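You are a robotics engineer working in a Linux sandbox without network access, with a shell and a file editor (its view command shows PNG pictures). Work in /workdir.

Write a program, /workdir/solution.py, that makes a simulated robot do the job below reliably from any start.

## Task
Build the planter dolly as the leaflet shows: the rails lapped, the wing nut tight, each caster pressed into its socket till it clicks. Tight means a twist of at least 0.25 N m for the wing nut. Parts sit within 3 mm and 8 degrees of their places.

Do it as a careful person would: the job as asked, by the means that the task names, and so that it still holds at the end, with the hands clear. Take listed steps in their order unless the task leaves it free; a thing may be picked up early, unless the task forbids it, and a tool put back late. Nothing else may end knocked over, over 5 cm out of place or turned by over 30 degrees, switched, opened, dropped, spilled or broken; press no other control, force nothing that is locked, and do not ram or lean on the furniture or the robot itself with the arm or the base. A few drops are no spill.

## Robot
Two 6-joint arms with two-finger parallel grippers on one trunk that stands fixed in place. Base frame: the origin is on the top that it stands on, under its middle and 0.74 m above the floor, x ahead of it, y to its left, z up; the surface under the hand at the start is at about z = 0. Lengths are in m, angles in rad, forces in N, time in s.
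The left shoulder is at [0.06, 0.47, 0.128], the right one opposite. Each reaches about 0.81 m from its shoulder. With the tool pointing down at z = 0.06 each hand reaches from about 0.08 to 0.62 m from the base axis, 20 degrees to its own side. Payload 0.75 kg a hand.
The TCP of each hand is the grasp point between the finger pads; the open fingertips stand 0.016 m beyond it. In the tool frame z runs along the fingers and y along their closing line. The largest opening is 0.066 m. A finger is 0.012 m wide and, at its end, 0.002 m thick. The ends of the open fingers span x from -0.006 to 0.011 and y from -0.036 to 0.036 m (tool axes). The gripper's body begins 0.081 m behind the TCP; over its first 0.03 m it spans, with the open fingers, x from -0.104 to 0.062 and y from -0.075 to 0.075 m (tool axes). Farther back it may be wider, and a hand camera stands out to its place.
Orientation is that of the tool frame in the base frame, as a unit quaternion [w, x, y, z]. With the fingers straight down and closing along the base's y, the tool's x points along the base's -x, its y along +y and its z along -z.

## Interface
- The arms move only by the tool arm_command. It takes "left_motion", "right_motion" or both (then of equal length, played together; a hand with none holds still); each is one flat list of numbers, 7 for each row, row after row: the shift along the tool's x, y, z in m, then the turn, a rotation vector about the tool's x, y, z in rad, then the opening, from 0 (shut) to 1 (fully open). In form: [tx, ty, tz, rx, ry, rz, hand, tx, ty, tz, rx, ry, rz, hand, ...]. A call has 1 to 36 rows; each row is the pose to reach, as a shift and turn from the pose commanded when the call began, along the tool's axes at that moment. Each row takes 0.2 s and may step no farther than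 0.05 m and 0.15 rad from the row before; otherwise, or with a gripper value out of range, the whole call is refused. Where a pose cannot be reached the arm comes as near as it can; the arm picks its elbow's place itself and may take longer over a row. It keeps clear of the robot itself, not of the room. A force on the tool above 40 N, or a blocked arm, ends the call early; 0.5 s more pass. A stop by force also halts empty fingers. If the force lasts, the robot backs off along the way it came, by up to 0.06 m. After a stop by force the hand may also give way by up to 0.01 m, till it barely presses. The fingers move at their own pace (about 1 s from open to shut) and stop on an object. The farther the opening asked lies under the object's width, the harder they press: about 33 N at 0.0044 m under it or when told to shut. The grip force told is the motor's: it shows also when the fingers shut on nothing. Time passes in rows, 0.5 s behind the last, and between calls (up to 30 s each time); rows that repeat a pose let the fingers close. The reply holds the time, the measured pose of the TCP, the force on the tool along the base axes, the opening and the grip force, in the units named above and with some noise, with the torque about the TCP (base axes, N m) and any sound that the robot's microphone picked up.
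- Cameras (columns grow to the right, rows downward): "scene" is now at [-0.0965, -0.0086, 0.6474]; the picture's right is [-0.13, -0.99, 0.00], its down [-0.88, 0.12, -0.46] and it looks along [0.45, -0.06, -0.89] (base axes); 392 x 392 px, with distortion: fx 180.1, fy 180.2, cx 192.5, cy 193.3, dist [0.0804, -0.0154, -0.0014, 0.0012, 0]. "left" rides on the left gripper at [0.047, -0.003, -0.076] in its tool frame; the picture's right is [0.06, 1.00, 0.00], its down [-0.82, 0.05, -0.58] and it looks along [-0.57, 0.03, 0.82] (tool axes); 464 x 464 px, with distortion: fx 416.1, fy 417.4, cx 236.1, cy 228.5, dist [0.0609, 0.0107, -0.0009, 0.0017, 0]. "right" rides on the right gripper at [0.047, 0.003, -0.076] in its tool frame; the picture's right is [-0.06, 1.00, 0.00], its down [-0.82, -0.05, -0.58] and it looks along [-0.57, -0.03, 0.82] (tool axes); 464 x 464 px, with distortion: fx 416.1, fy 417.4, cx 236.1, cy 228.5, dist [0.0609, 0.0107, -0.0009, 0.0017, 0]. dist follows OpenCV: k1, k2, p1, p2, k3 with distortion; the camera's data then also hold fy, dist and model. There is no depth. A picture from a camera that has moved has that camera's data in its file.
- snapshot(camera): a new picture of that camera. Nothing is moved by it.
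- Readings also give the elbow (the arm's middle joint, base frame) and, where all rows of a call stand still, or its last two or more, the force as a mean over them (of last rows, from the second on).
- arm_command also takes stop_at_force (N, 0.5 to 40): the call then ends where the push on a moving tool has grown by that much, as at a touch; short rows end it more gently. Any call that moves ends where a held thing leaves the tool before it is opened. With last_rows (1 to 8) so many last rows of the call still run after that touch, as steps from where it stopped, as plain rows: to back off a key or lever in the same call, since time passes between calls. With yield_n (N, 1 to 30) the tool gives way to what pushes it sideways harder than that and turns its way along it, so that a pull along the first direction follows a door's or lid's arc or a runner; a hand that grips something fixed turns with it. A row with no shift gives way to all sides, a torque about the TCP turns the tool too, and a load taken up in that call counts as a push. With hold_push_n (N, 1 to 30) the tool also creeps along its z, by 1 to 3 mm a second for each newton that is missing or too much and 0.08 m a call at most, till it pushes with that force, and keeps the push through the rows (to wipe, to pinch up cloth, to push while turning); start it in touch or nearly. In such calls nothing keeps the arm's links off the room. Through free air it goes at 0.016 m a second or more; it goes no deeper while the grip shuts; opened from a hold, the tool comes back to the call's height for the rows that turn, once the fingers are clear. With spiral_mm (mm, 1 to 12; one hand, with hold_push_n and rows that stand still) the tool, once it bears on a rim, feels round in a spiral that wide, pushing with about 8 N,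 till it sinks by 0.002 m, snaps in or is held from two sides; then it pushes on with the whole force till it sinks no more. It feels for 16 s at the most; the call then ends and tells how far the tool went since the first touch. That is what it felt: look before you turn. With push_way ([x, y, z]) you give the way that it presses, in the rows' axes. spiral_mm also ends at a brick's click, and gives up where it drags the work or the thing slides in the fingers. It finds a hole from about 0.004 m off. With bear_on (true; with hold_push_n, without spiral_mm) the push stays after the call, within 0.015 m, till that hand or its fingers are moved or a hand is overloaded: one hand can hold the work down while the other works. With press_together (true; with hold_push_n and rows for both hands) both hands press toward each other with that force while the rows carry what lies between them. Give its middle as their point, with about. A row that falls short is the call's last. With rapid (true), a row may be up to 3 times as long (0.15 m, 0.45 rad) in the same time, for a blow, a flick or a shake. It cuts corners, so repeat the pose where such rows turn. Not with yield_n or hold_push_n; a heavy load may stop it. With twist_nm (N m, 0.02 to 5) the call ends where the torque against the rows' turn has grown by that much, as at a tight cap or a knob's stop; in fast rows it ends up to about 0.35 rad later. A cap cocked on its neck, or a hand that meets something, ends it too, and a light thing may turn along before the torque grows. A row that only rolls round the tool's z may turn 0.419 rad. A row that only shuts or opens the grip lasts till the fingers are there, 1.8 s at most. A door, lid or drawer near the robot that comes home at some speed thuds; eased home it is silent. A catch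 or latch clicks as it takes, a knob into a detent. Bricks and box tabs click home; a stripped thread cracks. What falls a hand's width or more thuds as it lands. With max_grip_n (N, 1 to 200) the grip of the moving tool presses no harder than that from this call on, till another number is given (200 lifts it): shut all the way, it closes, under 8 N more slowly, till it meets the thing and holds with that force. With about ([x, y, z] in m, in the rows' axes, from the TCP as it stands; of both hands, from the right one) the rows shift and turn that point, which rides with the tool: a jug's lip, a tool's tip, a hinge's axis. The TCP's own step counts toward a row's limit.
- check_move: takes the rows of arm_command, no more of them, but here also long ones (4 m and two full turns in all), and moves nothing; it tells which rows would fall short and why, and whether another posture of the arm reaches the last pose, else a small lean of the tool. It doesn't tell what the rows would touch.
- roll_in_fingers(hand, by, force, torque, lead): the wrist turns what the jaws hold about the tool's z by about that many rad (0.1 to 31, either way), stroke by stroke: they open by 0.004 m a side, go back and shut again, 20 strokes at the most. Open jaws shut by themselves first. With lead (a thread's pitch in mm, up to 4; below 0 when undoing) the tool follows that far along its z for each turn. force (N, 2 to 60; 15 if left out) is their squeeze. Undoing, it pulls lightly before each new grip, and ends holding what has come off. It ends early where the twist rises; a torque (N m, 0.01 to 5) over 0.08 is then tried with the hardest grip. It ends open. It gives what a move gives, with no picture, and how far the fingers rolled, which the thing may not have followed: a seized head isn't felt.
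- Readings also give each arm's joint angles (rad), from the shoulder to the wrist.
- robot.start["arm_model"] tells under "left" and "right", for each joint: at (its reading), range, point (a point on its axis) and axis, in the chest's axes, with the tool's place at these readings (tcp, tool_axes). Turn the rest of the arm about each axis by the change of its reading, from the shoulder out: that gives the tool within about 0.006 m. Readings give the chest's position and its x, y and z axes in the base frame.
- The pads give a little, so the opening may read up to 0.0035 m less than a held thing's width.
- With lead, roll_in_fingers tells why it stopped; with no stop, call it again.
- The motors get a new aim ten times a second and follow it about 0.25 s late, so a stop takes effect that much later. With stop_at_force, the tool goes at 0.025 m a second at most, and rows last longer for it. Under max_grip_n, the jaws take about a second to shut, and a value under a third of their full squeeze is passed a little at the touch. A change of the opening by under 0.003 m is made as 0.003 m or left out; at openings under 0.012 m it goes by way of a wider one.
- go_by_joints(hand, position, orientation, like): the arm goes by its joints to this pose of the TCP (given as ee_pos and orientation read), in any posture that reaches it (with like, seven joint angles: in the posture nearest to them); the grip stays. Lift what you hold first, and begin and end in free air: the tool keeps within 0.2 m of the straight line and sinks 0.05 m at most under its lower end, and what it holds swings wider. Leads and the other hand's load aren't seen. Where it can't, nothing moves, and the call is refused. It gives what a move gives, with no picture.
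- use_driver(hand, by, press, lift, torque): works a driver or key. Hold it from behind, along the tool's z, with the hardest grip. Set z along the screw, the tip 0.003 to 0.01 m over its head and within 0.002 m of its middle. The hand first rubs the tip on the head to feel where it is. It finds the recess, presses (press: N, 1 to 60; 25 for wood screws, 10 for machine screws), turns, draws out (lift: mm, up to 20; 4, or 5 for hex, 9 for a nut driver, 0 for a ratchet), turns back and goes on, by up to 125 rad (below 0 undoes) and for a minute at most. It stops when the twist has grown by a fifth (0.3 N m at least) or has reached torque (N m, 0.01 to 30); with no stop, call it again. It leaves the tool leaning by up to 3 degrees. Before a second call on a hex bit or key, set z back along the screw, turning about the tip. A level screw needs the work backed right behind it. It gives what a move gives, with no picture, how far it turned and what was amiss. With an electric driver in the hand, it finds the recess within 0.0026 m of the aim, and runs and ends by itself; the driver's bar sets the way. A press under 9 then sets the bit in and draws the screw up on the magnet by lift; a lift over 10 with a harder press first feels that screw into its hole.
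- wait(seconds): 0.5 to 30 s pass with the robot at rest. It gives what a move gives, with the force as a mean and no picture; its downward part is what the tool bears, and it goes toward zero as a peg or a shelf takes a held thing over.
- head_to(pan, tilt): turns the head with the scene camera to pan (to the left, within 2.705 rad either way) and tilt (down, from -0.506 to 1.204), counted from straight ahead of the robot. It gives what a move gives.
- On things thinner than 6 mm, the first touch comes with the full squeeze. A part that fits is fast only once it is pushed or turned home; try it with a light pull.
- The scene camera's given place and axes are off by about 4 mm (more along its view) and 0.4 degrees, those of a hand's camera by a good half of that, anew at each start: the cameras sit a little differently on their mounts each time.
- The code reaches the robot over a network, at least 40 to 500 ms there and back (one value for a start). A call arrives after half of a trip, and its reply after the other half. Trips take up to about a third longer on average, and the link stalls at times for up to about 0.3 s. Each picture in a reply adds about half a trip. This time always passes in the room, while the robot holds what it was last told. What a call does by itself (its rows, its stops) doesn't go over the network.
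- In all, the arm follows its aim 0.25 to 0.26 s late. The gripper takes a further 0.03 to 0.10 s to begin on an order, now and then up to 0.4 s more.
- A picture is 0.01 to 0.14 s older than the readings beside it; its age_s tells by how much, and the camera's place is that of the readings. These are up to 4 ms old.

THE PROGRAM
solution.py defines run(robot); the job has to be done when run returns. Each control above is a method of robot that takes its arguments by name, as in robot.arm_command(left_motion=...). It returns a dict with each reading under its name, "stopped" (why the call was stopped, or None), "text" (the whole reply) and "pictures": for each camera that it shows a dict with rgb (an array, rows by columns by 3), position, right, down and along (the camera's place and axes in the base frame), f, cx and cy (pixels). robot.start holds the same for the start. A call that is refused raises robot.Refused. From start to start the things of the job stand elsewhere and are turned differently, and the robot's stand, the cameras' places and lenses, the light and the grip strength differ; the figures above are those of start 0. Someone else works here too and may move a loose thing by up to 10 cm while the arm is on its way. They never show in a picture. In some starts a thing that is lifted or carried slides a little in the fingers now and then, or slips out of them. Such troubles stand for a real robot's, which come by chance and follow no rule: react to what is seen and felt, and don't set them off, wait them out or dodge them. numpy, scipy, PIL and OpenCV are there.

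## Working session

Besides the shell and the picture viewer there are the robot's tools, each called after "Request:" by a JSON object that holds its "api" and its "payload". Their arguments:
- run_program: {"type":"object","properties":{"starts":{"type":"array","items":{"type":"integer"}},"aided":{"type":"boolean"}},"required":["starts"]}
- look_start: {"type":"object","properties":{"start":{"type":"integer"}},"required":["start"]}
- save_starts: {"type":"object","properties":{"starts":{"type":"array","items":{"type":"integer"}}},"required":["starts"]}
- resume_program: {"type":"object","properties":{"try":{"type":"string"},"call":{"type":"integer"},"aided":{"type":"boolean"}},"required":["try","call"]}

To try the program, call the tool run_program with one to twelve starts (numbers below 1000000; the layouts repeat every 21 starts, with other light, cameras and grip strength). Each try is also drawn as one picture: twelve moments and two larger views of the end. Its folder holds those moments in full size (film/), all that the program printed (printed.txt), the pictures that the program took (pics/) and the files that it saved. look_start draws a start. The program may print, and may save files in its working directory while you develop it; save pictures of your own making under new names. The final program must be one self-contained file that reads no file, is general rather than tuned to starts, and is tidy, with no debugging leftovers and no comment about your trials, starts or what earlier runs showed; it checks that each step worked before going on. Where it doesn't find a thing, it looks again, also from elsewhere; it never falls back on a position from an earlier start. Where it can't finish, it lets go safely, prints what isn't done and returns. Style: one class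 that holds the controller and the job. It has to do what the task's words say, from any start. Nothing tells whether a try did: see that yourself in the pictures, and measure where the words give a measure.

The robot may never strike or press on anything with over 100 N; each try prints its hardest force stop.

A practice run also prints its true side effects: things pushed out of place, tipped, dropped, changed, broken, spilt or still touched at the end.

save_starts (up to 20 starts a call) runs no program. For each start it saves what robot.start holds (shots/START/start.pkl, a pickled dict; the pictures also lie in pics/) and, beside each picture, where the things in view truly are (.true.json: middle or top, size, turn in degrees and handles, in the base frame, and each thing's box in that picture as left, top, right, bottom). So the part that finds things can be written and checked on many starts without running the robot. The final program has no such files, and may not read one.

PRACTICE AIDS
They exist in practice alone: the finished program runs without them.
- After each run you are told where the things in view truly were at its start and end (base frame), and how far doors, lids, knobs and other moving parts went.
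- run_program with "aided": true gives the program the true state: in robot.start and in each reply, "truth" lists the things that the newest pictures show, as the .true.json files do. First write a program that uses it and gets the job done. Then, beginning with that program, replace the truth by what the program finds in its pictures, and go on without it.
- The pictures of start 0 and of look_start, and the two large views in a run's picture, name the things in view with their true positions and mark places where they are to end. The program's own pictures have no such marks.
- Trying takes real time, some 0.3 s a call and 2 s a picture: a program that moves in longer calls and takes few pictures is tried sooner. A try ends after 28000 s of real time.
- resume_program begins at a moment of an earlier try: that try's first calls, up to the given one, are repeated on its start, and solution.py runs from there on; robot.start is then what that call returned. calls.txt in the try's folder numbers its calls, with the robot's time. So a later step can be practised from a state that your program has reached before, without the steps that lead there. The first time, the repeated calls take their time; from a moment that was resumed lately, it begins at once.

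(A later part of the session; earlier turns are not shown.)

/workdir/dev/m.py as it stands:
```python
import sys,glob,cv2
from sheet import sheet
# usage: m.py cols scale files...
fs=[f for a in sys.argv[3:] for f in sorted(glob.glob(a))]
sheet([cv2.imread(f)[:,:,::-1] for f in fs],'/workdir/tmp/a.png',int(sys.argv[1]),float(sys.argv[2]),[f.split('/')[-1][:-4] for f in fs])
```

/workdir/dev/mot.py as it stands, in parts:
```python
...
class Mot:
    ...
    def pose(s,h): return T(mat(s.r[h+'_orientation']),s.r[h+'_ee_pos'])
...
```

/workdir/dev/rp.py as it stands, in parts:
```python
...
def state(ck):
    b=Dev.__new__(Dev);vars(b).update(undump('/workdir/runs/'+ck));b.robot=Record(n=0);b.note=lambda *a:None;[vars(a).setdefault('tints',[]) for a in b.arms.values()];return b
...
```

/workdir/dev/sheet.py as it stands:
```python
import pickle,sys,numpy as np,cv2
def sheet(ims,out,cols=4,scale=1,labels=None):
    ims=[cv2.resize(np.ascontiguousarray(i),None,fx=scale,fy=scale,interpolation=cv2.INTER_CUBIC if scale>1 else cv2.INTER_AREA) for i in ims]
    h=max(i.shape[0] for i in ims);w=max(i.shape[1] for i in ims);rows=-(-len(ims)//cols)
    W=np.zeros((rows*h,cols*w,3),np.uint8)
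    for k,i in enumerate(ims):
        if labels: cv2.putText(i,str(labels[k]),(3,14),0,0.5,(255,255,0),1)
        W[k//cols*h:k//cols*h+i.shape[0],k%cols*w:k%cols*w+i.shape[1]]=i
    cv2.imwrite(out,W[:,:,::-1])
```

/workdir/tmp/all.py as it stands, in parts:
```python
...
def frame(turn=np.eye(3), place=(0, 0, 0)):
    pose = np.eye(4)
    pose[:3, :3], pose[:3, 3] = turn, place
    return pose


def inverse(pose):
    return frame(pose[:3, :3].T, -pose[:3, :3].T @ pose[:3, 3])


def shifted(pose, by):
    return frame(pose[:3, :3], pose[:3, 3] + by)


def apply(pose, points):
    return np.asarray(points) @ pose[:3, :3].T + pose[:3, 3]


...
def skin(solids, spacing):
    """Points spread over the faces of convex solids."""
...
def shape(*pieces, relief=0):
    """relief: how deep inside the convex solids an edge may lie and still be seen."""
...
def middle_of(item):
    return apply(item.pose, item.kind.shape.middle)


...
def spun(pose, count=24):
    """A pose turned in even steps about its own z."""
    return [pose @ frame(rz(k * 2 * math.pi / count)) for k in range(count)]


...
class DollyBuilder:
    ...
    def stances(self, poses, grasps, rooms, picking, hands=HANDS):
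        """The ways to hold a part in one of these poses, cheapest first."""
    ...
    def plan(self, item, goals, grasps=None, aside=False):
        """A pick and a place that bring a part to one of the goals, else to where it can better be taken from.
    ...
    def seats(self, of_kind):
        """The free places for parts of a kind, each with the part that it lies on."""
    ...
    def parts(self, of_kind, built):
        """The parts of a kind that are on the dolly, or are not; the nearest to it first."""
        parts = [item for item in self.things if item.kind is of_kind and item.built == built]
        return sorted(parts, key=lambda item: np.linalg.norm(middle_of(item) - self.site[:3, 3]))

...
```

View /workdir/tmp/a.png

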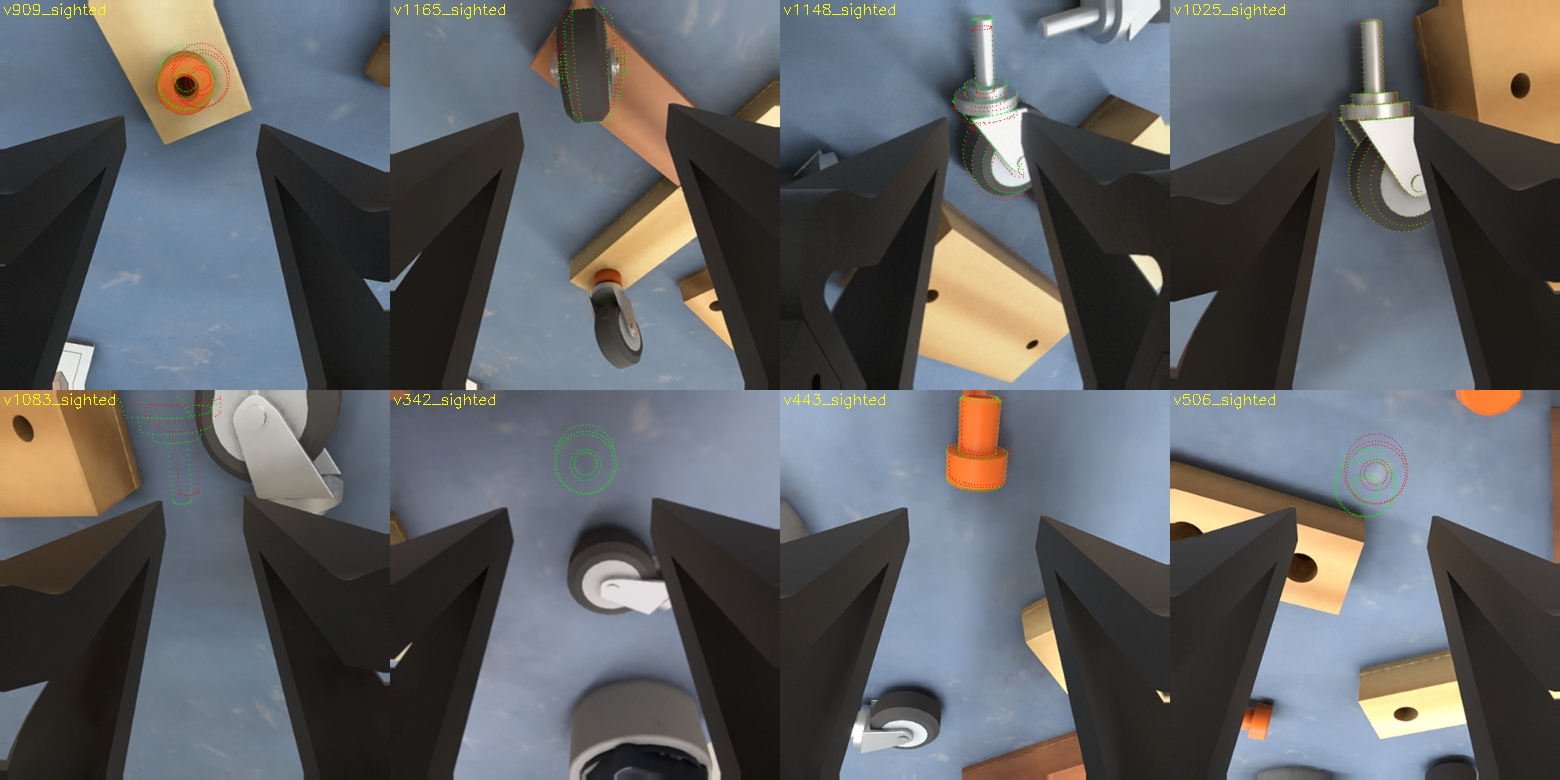

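```bash
cd /workdir; grep -v -E 'settle|feed|stroke' runs/037_start6/detail.txt | awk -F'[# ]' '$2>=324' | cut -c1-420; ls runs/037_start6/ck*; cat > dev/f3.py <<'E'
from rp import *
b=state('037_start6/ck391.pkl')
items=b.parts(SOCKET,False);seats=b.seats(SOCKET)
for it in items:
    print(middle_of(it)*1000,it.pose[:3,2])
    try:
        p,q,d=b.plan(it,[s for _,s in seats]);print('  ',p.hand,p.cost,q.cost,d,q.pose[:3,3],q.pose[:3,2],(q.pose@q.grasp.pose)[:3,2],(p.pose@p.grasp.pose)[:3,2])
    except RuntimeError as e: print(e)
E
```

```text
#324 survey [('cro', [267, -140, 13]), ('bol', [267, -140, 20]), ('win', [267, -140, 39]), ('lea', [665, -283, 133]), ('soc', [281, 124, 13]), ('cas', [323, -457, 18]), ('cas', [218, -417, 19]), ('soc', [414, 189, 16]), ('soc', [430, -298, 15]), ('soc', [334, 30, 16]), ('soc', [132, -172, 16]), ('cas', [76, -122, 14]), ('cas', [438, -431, 14]), ('cas', [350, -599, 14]), ('cas', [292, -317, 14])]
#324 CK  t=626
#326 sighted wing nut score 0.27/0.21 seen 145 0.991 [[-0.5 -0.4  0.1] mm [-0.   0.   0.1] deg]
#330 shut right [[-0.8 -0.1 -0. ] mm [-0.1  0.  -0.1] deg] 16.400
#340 CK  t=668
#342 sighted socket score 0.00/0.00 seen 153 0.000 [[0. 0. 0.] mm [0. 0. 0.] deg]
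#391 survey [('cro', [266, -140, 13]), ('bol', [265, -140, 20]), ('win', [264, -138, 39]), ('lea', [665, -283, 133]), ('cas', [323, -457, 19]), ('cas', [218, -417, 19]), ('soc', [281, 124, 13]), ('soc', [151, -14, 12]), ('soc', [334, 30, 16]), ('soc', [413, 189, 16]), ('soc', [429, -298, 15]), ('cas', [73, -121, 14]), ('cas', [439, -431, 13]), ('cas', [351, -599, 13]), ('cas', [291, -317, 14])]
#391 CK  t=779
#393 sighted socket score 0.61/0.53 seen 132 0.983 [[ 0.5 -0.6  0.5] mm [ 0.  -0.  -0.2] deg]
#401 shut right [[-0.5  0.5 -0. ] mm [-0.1  0.4  0.5] deg] 22.800
#403 held socket score 0.57/0.50 seen 143 [[-0.1 -0.3 -0.4] mm [ 0.5 -0.4 -0.1] deg]
#406 down right [[-0.1 -0.   0.6] mm [-0.1  0.  -0.2] deg]
#411 sighted socket score 0.59/0.47 seen 131 0.995 [[-0.5 -0.4 -0.2] mm [ 0.   0.  -0.4] deg]
#419 shut left [[ 0.1 -0.6 -1.4] mm [0.2 0.4 0. ] deg] 22.800
#421 held socket score 0.59/0.56 seen 168 [[ 1.9  0.1 -1.4] mm [-0.6 -0.1  0.7] deg]
#425 down left [[-0.2  0.9  0.9] mm [-0.2  0.1 -0.2] deg]
#429 sighted socket score 0.57/0.43 seen 127 0.994 [[-0.9 -1.3 -0.1] mm [0.  0.  0.3] deg]
#434 shut left [[-0.1 -0.5  1.6] mm [0.2 0.4 0.3] deg] 22.800
#436 held socket score 0.60/0.57 seen 169 [[ 1.7  0.1 -1.1] mm [-1.  -0.2  1.2] deg]
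#439 down left [[-0.2  1.3  0.2] mm [ 0.1 -0.2 -0.3] deg]
#443 sighted socket score 0.57/0.42 seen 125 0.995 [[-1.3 -1.6 -0.2] mm [-0.   0.  -0.1] deg]
#448 shut left [[-2.5 -0.2 -0.9] mm [-0.2  0.1 -0.1] deg] 22.800
#450 held socket score 0.58/0.53 seen 174 [[ 1.4  0.  -1.2] mm [-0.2 -0.2  0.6] deg]
#453 down left [[-0.2  1.3 -0.2] mm [ 0.3 -0.   0.3] deg]
#503 survey [('cro', [267, -139, 13]), ('bol', [266, -140, 20]), ('win', [265, -138, 39]), ('lea', [665, -283, 133]), ('cas', [323, -457, 19]), ('soc', [281, 123, 13]), ('cas', [218, -418, 19]), ('soc', [414, 189, 16]), ('soc', [430, -299, 15]), ('soc', [334, 29, 16]), ('soc', [128, 59, 12]), ('cas', [73, -121, 13]), ('cas', [439, -431, 13]), ('cas', [351, -599, 13]), ('cas', [291, -317, 14])]
#503 CK  t=1006
#506 sighted socket score 0.04/0.00 seen 154 0.000 [[-6.5  2.2  0. ] mm [-0. -0. -0.] deg]
#510 END t=1046 cpu=106
runs/037_start6/ck129.pkl
runs/037_start6/ck145.pkl
runs/037_start6/ck180.pkl
runs/037_start6/ck324.pkl
runs/037_start6/ck340.pkl
runs/037_start6/ck391.pkl
runs/037_start6/ck47.pkl
runs/037_start6/ck503.pkl
runs/037_start6/ck81.pkl
```

```bash
cd /workdir; cat >> dev/f3.py <<'E'
it=items[0]
for k in range(4):
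    p,q,d=b.plan(it,[s for _,s in seats]);print(k,p.hand,round(p.cost,1),round(q.cost,1),d,q.pose[:3,3],q.pose[:3,2],(q.pose@q.grasp.pose)[:3,2],(p.pose@p.grasp.pose)[:3,2]);it.pose=q.pose
    if d: break
rooms=b.rooms([it]);pl=b.stances([s for _,s in seats],GRASPS['socket'],rooms,False)
print(len(pl),sorted({(w.hand,round(float((w.pose@w.grasp.pose)[2,2]),2),round(float((w.pose@w.grasp.pose@b.arms[w.hand].mount)[2,2]),2),round(float((w.pose@w.grasp.pose)[2,0]),2)) for w in pl}))
E
python3 dev/f3.py; ls runs/037_start6/film; python3 dev/m.py 3 0.9 runs/037_start6/film/*_0[5-7]* 2>&1 | tail -1
```

```text
[151.26 -14.22  11.55] [-0.98 -0.18  0.  ]
   right 0.03554383315438095 0.13821331745560564 False [0.13 0.08 0.01] [ 0. -1.  0.] [ 0.  0. -1.] [-0. -0. -1.]
[334.29  29.57  16.05] [ 0. -0.  1.]
   left 0.0990140516861774 0.11300119536194957 True [ 0.2  -0.03  0.01] [0. 0. 1.] [ 0.  0. -1.] [-0.  0. -1.]
[ 429.48 -298.4    15.46] [-0.  0.  1.]
   right 0.022039413488779223 0.028263832990576176 True [ 0.33 -0.25  0.01] [0. 0. 1.] [ 0.  0. -1.] [ 0. -0. -1.]
[413.46 189.23  15.94] [0. 0. 1.]
   left 0.027478340099801078 0.11300119536194957 True [ 0.2  -0.03  0.01] [0. 0. 1.] [ 0.  0. -1.] [-0. -0. -1.]
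0 right 0.0 0.1 False [0.13 0.08 0.01] [ 0. -1.  0.] [ 0.  0. -1.] [-0. -0. -1.]
1 left 0.0 0.0 False [0.13 0.08 0.01] [ 0. -1.  0.] [ 0.  0. -1.] [ 0.  0. -1.]
2 left 0.0 0.0 False [0.13 0.08 0.01] [ 0. -1.  0.] [ 0.  0. -1.] [ 0.  0. -1.]
3 left 0.0 0.0 False [0.13 0.08 0.01] [ 0. -1.  0.] [ 0.  0. -1.] [ 0.  0. -1.]
672 [('left', -1.0, -0.82, 0.0), ('left', -0.98, -0.9, 0.17), ('left', -0.98, -0.7, -0.17), ('right', -1.0, -0.82, 0.0), ('right', -0.98, -0.91, 0.17), ('right', -0.98, -0.71, -0.17)]
00_0s.png
01_50s.png
02_82s.png
03_145s.png
04_189s.png
05_264s.png
06_331s.png
07_461s.png
08_573s.png
09_801s.png
10_943s.png
11_1046s.png
ValueError: max() iterable argument is empty
```

```bash
cd /workdir; cat > dev/f3.py <<'E'
from rp import *
b=state('037_start6/ck391.pkl')
it=b.parts(SOCKET,False)[0]
rooms=b.rooms([it])
def ang(g): return int(round(np.degrees(np.arccos(-g.pose[2,2])))),int(np.sign(round(g.pose[2,0],3))),round(g.width*1000)
for name,poses,pk in (('lying',[t@shifted(SOCKET.rests[1].pose,0) for t in spun(frame(place=(.13,.08,0)),12)],True),('up',spun(frame(place=(.13,.08,0)),12),False),('up-pick',spun(frame(place=(.13,.08,0)),12),True),('inv',[t@SOCKET.rests[2].pose for t in spun(frame(place=(.13,.08,0)),12)],True)):
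    W=b.stances(poses,GRASPS['socket'],rooms,pk);print(name,sorted({ang(w.grasp) for w in W}))
E
python3 dev/f3.py; python3 dev/m.py 3 0.9 runs/037_start6/film/0[789]*
```

```text
lying [(40, 1, 24), (50, -1, 24), (50, 1, 24), (60, -1, 24), (60, 1, 24), (70, -1, 24), (70, 1, 24), (80, -1, 24), (80, 1, 24), (90, -1, 15), (90, -1, 24), (90, 1, 15), (90, 1, 24), (100, -1, 24), (100, 1, 24), (110, -1, 24), (110, 1, 24), (120, -1, 15), (120, -1, 24), (120, 1, 15), (120, 1, 24), (130, -1, 24), (130, 1, 24), (135, -1, 15), (135, 1, 15), (140, -1, 24)]
up [(0, 0, 24), (10, -1, 24), (10, 1, 24), (20, -1, 24), (20, 1, 24), (30, -1, 24), (30, 1, 24), (40, -1, 24), (40, 1, 24), (50, -1, 24), (50, 1, 24)]
up-pick [(0, 0, 24), (10, -1, 24), (10, 1, 24), (20, -1, 24), (20, 1, 24), (30, -1, 24), (30, 1, 24), (40, -1, 24), (40, 1, 24), (50, -1, 24), (50, 1, 24)]
inv [(135, -1, 15), (135, 1, 15), (150, -1, 15), (150, 1, 15)]
```

View /workdir/tmp/a.png

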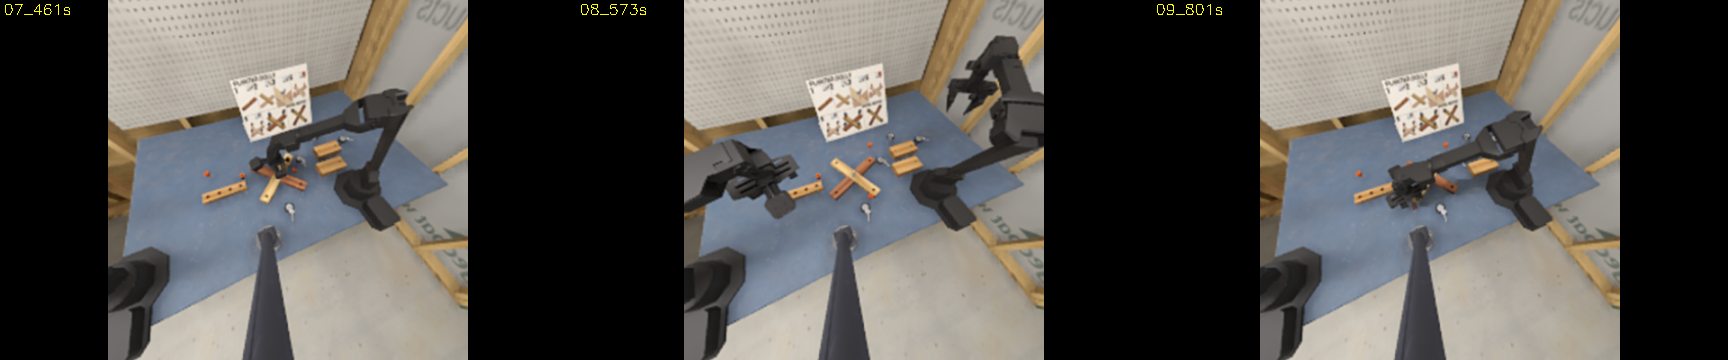

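```bash
cd /workdir; cat > dev/f4.py <<'E'
from rp import *
def inside(solids,pts):
    d=np.min([(pts@s.planes[:,:3].T+s.planes[:,3]).max(1) for s in solids],0);return d
for k in (CASTER,NUT,SOCKET):
    P=skin(k.shape.solids,1*MM)
    for i,g in enumerate(GRASPS[k.name]+(NUT_TURNING if k is NUT else [])):
        p=apply(inverse(g.pose),P);res=[]
        for dx in (0,1.5,-1.5):
            q=p+[dx*MM,0,0];w=0
            # finger inner face
            z=q[:,2]/MM;x=q[:,0]/MM;t=(16-z)/52
            ok=(z<16)&(x>-.5-23.5*t)&(x<10+17*t);y=q[ok,1]/MM
            res.append((y-4*t[ok]).max()-(y+4*t[ok]).min())
        if max(res)>g.width/MM+1.2:
            c=apply(g.pose,g.spot)/MM
            print(k.name,i,'w',round(g.width/MM,1),'at',c.round(1),'z',g.pose[:3,2].round(2),'x',g.pose[:3,0].round(2),np.round(res,1),g.cost)
E
python3 dev/f4.py; grep -h -B1 -A1 -E 'shut.* ([0-9]|1[0-5]|2[01])\.[0-9]+$' runs/03[57]_start*/detail.txt | grep shut | grep -v -E '12\.[0-9]00$' | cut -c1-100
```

```text
caster 74 w 46.0 at [12.  0. 35.] z [0.3  0.94 0.17] x [ 0.81 -0.34  0.47] [47.9 49.1 45.8] 1.5
caster 75 w 46.0 at [12.  0. 35.] z [0.3  0.94 0.17] x [-0.81  0.34 -0.47] [46.5 45.9 48.7] 1.5
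caster 76 w 46.0 at [12.  0. 35.] z [ 0.3  -0.94  0.17] x [-0.81 -0.34 -0.47] [46.5 45.9 48.7] 1.5
caster 77 w 46.0 at [12.  0. 35.] z [ 0.3  -0.94  0.17] x [0.81 0.34 0.47] [47.9 49.1 45.9] 1.5
caster 108 w 7.8 at [ 0.  0. -9.] z [-0.    0.94 -0.34] x [-0.    0.34  0.94] [21.8 17.8 23.9] 4.0
caster 109 w 7.8 at [ 0.  0. -9.] z [-0.    0.94 -0.34] x [ 0.   -0.34 -0.94] [24.  25.  22.6] 4.0
caster 110 w 7.8 at [ 0.  0. -9.] z [ 0.   -0.94 -0.34] x [-0.    0.34 -0.94] [23.6 24.9 22.2] 4.0
caster 111 w 7.8 at [ 0.  0. -9.] z [ 0.   -0.94 -0.34] x [ 0.   -0.34  0.94] [21.9 17.8 23.6] 4.0
caster 112 w 7.8 at [ 0.  0. -9.] z [-0.  1. -0.] x [-0.  0.  1.] [ 8.7  7.1 15.9] 4.0
caster 113 w 7.8 at [ 0.  0. -9.] z [-0.  1. -0.] x [ 0. -0. -1.] [14.6 17.1  8.7] 4.0
caster 114 w 7.8 at [ 0.  0. -9.] z [ 0. -1. -0.] x [-0.  0. -1.] [14.6 17.1  8.7] 4.0
caster 115 w 7.8 at [ 0.  0. -9.] z [ 0. -1. -0.] x [ 0. -0.  1.] [ 9.   7.1 15.9] 4.0
caster 121 w 7.8 at [  0.   0. -17.] z [-0.    0.94 -0.34] x [ 0.   -0.34 -0.94] [ 8.  14.3  7.5] 4.888888888888889
caster 122 w 7.8 at [  0.   0. -17.] z [ 0.   -0.94 -0.34] x [-0.    0.34 -0.94] [ 8.2 14.3  7.5] 4.888888888888889
caster 132 w 7.8 at [ 0.  0. -9.] z [ 0.35  0.87 -0.34] x [0.13 0.32 0.94] [21.  18.2 23.5] 4.0
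caster 133 w 7.8 at [ 0.  0. -9.] z [ 0.35  0.87 -0.34] x [-0.13 -0.32 -0.94] [23.7 27.4 21.9] 4.0
caster 134 w 7.8 at [ 0.  0. -9.] z [-0.35 -0.87 -0.34] x [ 0.13  0.32 -0.94] [23.8 34.4 21.9] 4.0
caster 135 w 7.8 at [ 0.  0. -9.] z [-0.35 -0.87 -0.34] x [-0.13 -0.32  0.94] [21.  17.8 23.7] 4.0
caster 136 w 7.8 at [ 0.  0. -9.] z [ 0.37  0.93 -0.  ] x [0. 0. 1.] [ 9.2  7.1 15.9] 4.0
caster 137 w 7.8 at [ 0.  0. -9.] z [ 0.37  0.93 -0.  ] x [ 0. -0. -1.] [14.3 17.1  8.7] 4.0
caster 138 w 7.8 at [ 0.  0. -9.] z [-0.37 -0.93 -0.  ] x [ 0.  0. -1.] [14.4 17.1  8.7] 4.0
caster 139 w 7.8 at [ 0.  0. -9.] z [-0.37 -0.93 -0.  ] x [ 0. -0.  1.] [ 9.4  7.1 15.9] 4.0
caster 145 w 7.8 at [  0.   0. -17.] z [ 0.35  0.87 -0.34] x [-0.13 -0.32 -0.94] [ 8.2 13.8  7.4] 4.888888888888889
caster 146 w 7.8 at [  0.   0. -17.] z [-0.35 -0.87 -0.34] x [ 0.13  0.32 -0.94] [ 8.2 14.   7.5] 4.888888888888889
caster 156 w 7.8 at [ 0.  0. -9.] z [-0.35  0.87 -0.34] x [-0.13  0.32  0.94] [21.  17.8 23.7] 4.0
caster 157 w 7.8 at [ 0.  0. -9.] z [-0.35  0.87 -0.34] x [ 0.13 -0.32 -0.94] [23.8 34.5 21.9] 4.0
caster 158 w 7.8 at [ 0.  0. -9.] z [ 0.35 -0.87 -0.34] x [-0.13  0.32 -0.94] [23.8 27.4 21.7] 4.0
caster 159 w 7.8 at [ 0.  0. -9.] z [ 0.35 -0.87 -0.34] x [ 0.13 -0.32  0.94] [21.4 17.2 23.7] 4.0
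caster 160 w 7.8 at [ 0.  0. -9.] z [-0.37  0.93 -0.  ] x [-0.  0.  1.] [ 9.2  7.1 15.9] 4.0
caster 161 w 7.8 at [ 0.  0. -9.] z [-0.37  0.93 -0.  ] x [ 0. -0. -1.] [14.3 17.2  8.7] 4.0
caster 162 w 7.8 at [ 0.  0. -9.] z [ 0.37 -0.93 -0.  ] x [-0.  0. -1.] [14.3 17.1  8.7] 4.0
caster 163 w 7.8 at [ 0.  0. -9.] z [ 0.37 -0.93 -0.  ] x [ 0. -0.  1.] [ 9.2  7.1 15.9] 4.0
caster 169 w 7.8 at [  0.   0. -17.] z [-0.35  0.87 -0.34] x [ 0.13 -0.32 -0.94] [ 8.2 14.   7.5] 4.888888888888889
caster 170 w 7.8 at [  0.   0. -17.] z [ 0.35 -0.87 -0.34] x [-0.13  0.32 -0.94] [ 8.2 14.2  7.5] 4.888888888888889
wing nut 112 w 12.6 at [0.  0.  6.3] z [ 0.  1. -0.] x [-1.  0.  0.] [14.  16.3 15.6] 2.0
wing nut 113 w 12.6 at [0.  0.  6.3] z [ 0.  1. -0.] x [1. 0. 0.] [14.  16.3 15.6] 2.0
wing nut 114 w 12.6 at [0.  0.  6.3] z [-0. -1.  0.] x [ 1. -0.  0.] [14.  16.4 15.6] 2.0
wing nut 115 w 12.6 at [0.  0.  6.3] z [-0. -1.  0.] x [-1.  0.  0.] [14.  16.3 15.6] 2.0
socket 72 w 15.0 at [0. 0. 9.] z [-0.  1. -0.] x [-0.  0.  1.] [16.5 14.3 22. ] 2.0
socket 73 w 15.0 at [0. 0. 9.] z [-0.  1. -0.] x [ 0. -0. -1.] [16.5 21.  14.3] 2.0
socket 74 w 15.0 at [0. 0. 9.] z [ 0. -1. -0.] x [-0.  0. -1.] [16.8 21.1 14.3] 2.0
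socket 75 w 15.0 at [0. 0. 9.] z [ 0. -1. -0.] x [ 0. -0.  1.] [16.8 14.3 22.1] 2.0
#108 shut left [[-0.8  0.5 -0.7] mm [0.  0.4 0.3] deg] 13.700
#491 shut left [[ 0.3 -0.3  0.9] mm [-0.5  0.3 -0. ] deg] 21.800
#105 shut right [[-2.1  0.1 -1.9] mm [ 0.2 -0.4  0.2] deg] 0.000
#1033 shut left [[ 0.8 -1.   1.2] mm [ 0.7 -0.1 -0.1] deg] 13.600
#1154 shut right [[-0.2  0.4  1.1] mm [-0.5  0.6 -0.3] deg] 14.900
#1212 shut right [[ 1.3 -0.2 -0.2] mm [ 0.4 -0.5 -0. ] deg] 6.800
#1032 shut right [[ 0.9 -0.7 -0.6] mm [-1.3  1.4 -2.5] deg] 21.100
```

```bash
cd /workdir; python3 - <<'E'
import re,glob,numpy as np
for f in sorted(glob.glob('/workdir/runs/03[3457]_start*/detail.txt')):
    prev='';n=0
    for l in open(f):
        if ' held ' in l:
            m=re.search(r'\[\[(.*?)\] mm \[(.*?)\]',l);o=np.array([float(x) for x in (m[1]+' '+m[2]).split()]);n+=' shut ' in prev
            if ' shut ' in prev and (np.abs(o[:3]).max()>3.7 or np.abs(o[3:]).max()>4): print(f[14:25],l.strip()[:110])
        if not re.search('settle|CK',l): prev=l
    print(f[14:25],'carries',n,[l.strip() for l in open(f.replace('detail','printed')) if 'slipped' in l])
E
```

```text
033_start1/ #649 held socket score 0.47/0.23 seen 88 [[ 0.7 -0.6 -1.1] mm [-0.1 -8.1 -0. ] deg]
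033_start1/ #878 held socket score 0.38/0.24 seen 115 [[-0.8 -0.4  4.6] mm [ 0.1  2.9 -0. ] deg]
033_start1/ carries 11 ['Setback: the bolt rail slipped out of the fingers']
033_start2/ #734 held cross rail score 0.79/0.58 seen 151 [[ 0.5 -0.7  0.5] mm [-0.1  6.7  0. ] deg]
033_start2/ carries 15 []
034_start1/ carries 2 ['Setback: the caster slipped out of the fingers']
035_start2/ #361 held socket score 0.44/0.36 seen 113 [[ 0.4 -0.7  1.7] mm [ 0.2  5.2 -0. ] deg]
035_start2/ carries 17 []
035_start3/ #88 held cross rail score 0.71/0.60 seen 94 [[-0.8  0.8 -0. ] mm [ 0.1  9.1 -0.1] deg]
035_start3/ carries 3 []
035_start4/ carries 20 ['Setback: the caster slipped out of the fingers']
035_start5/ #498 held socket score 0.58/0.35 seen 100 [[ 0.6 -1.5  2.8] mm [0.1 5.8 0. ] deg]
035_start5/ #553 held caster score 0.40/0.33 seen 229 [[-2.  -0.3  4.1] mm [-0.1 -2.2 -0.2] deg]
035_start5/ carries 17 []
035_start6/ #491 held socket score 0.51/0.34 seen 108 [[-0.5  0.3  2.4] mm [ 0.1  5.2 -0. ] deg]
035_start6/ carries 13 []
035_start7/ carries 4 []
037_start1/ #338 held socket score 0.52/0.44 seen 173 [[-1.1 -0.1 -1.3] mm [0.2 0.2 4.1] deg]
037_start1/ carries 14 []
037_start2/ #241 held wing nut score 0.64/0.57 seen 187 [[ 1.  -0.3  3. ] mm [ -0.3 -31.4   2.7] deg]
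037_start2/ carries 16 []
037_start3/ #981 held socket score 0.55/0.47 seen 158 [[-2.   0.2 -1.4] mm [-1.2 -0.2  4.4] deg]
037_start3/ #1335 held caster score 0.42/0.32 seen 306 [[-3.9 -0.1  3.4] mm [-0.1  2.7  0.1] deg]
037_start3/ carries 21 []
037_start4/ carries 12 []
037_start6/ carries 9 []
037_start7/ carries 16 []
```

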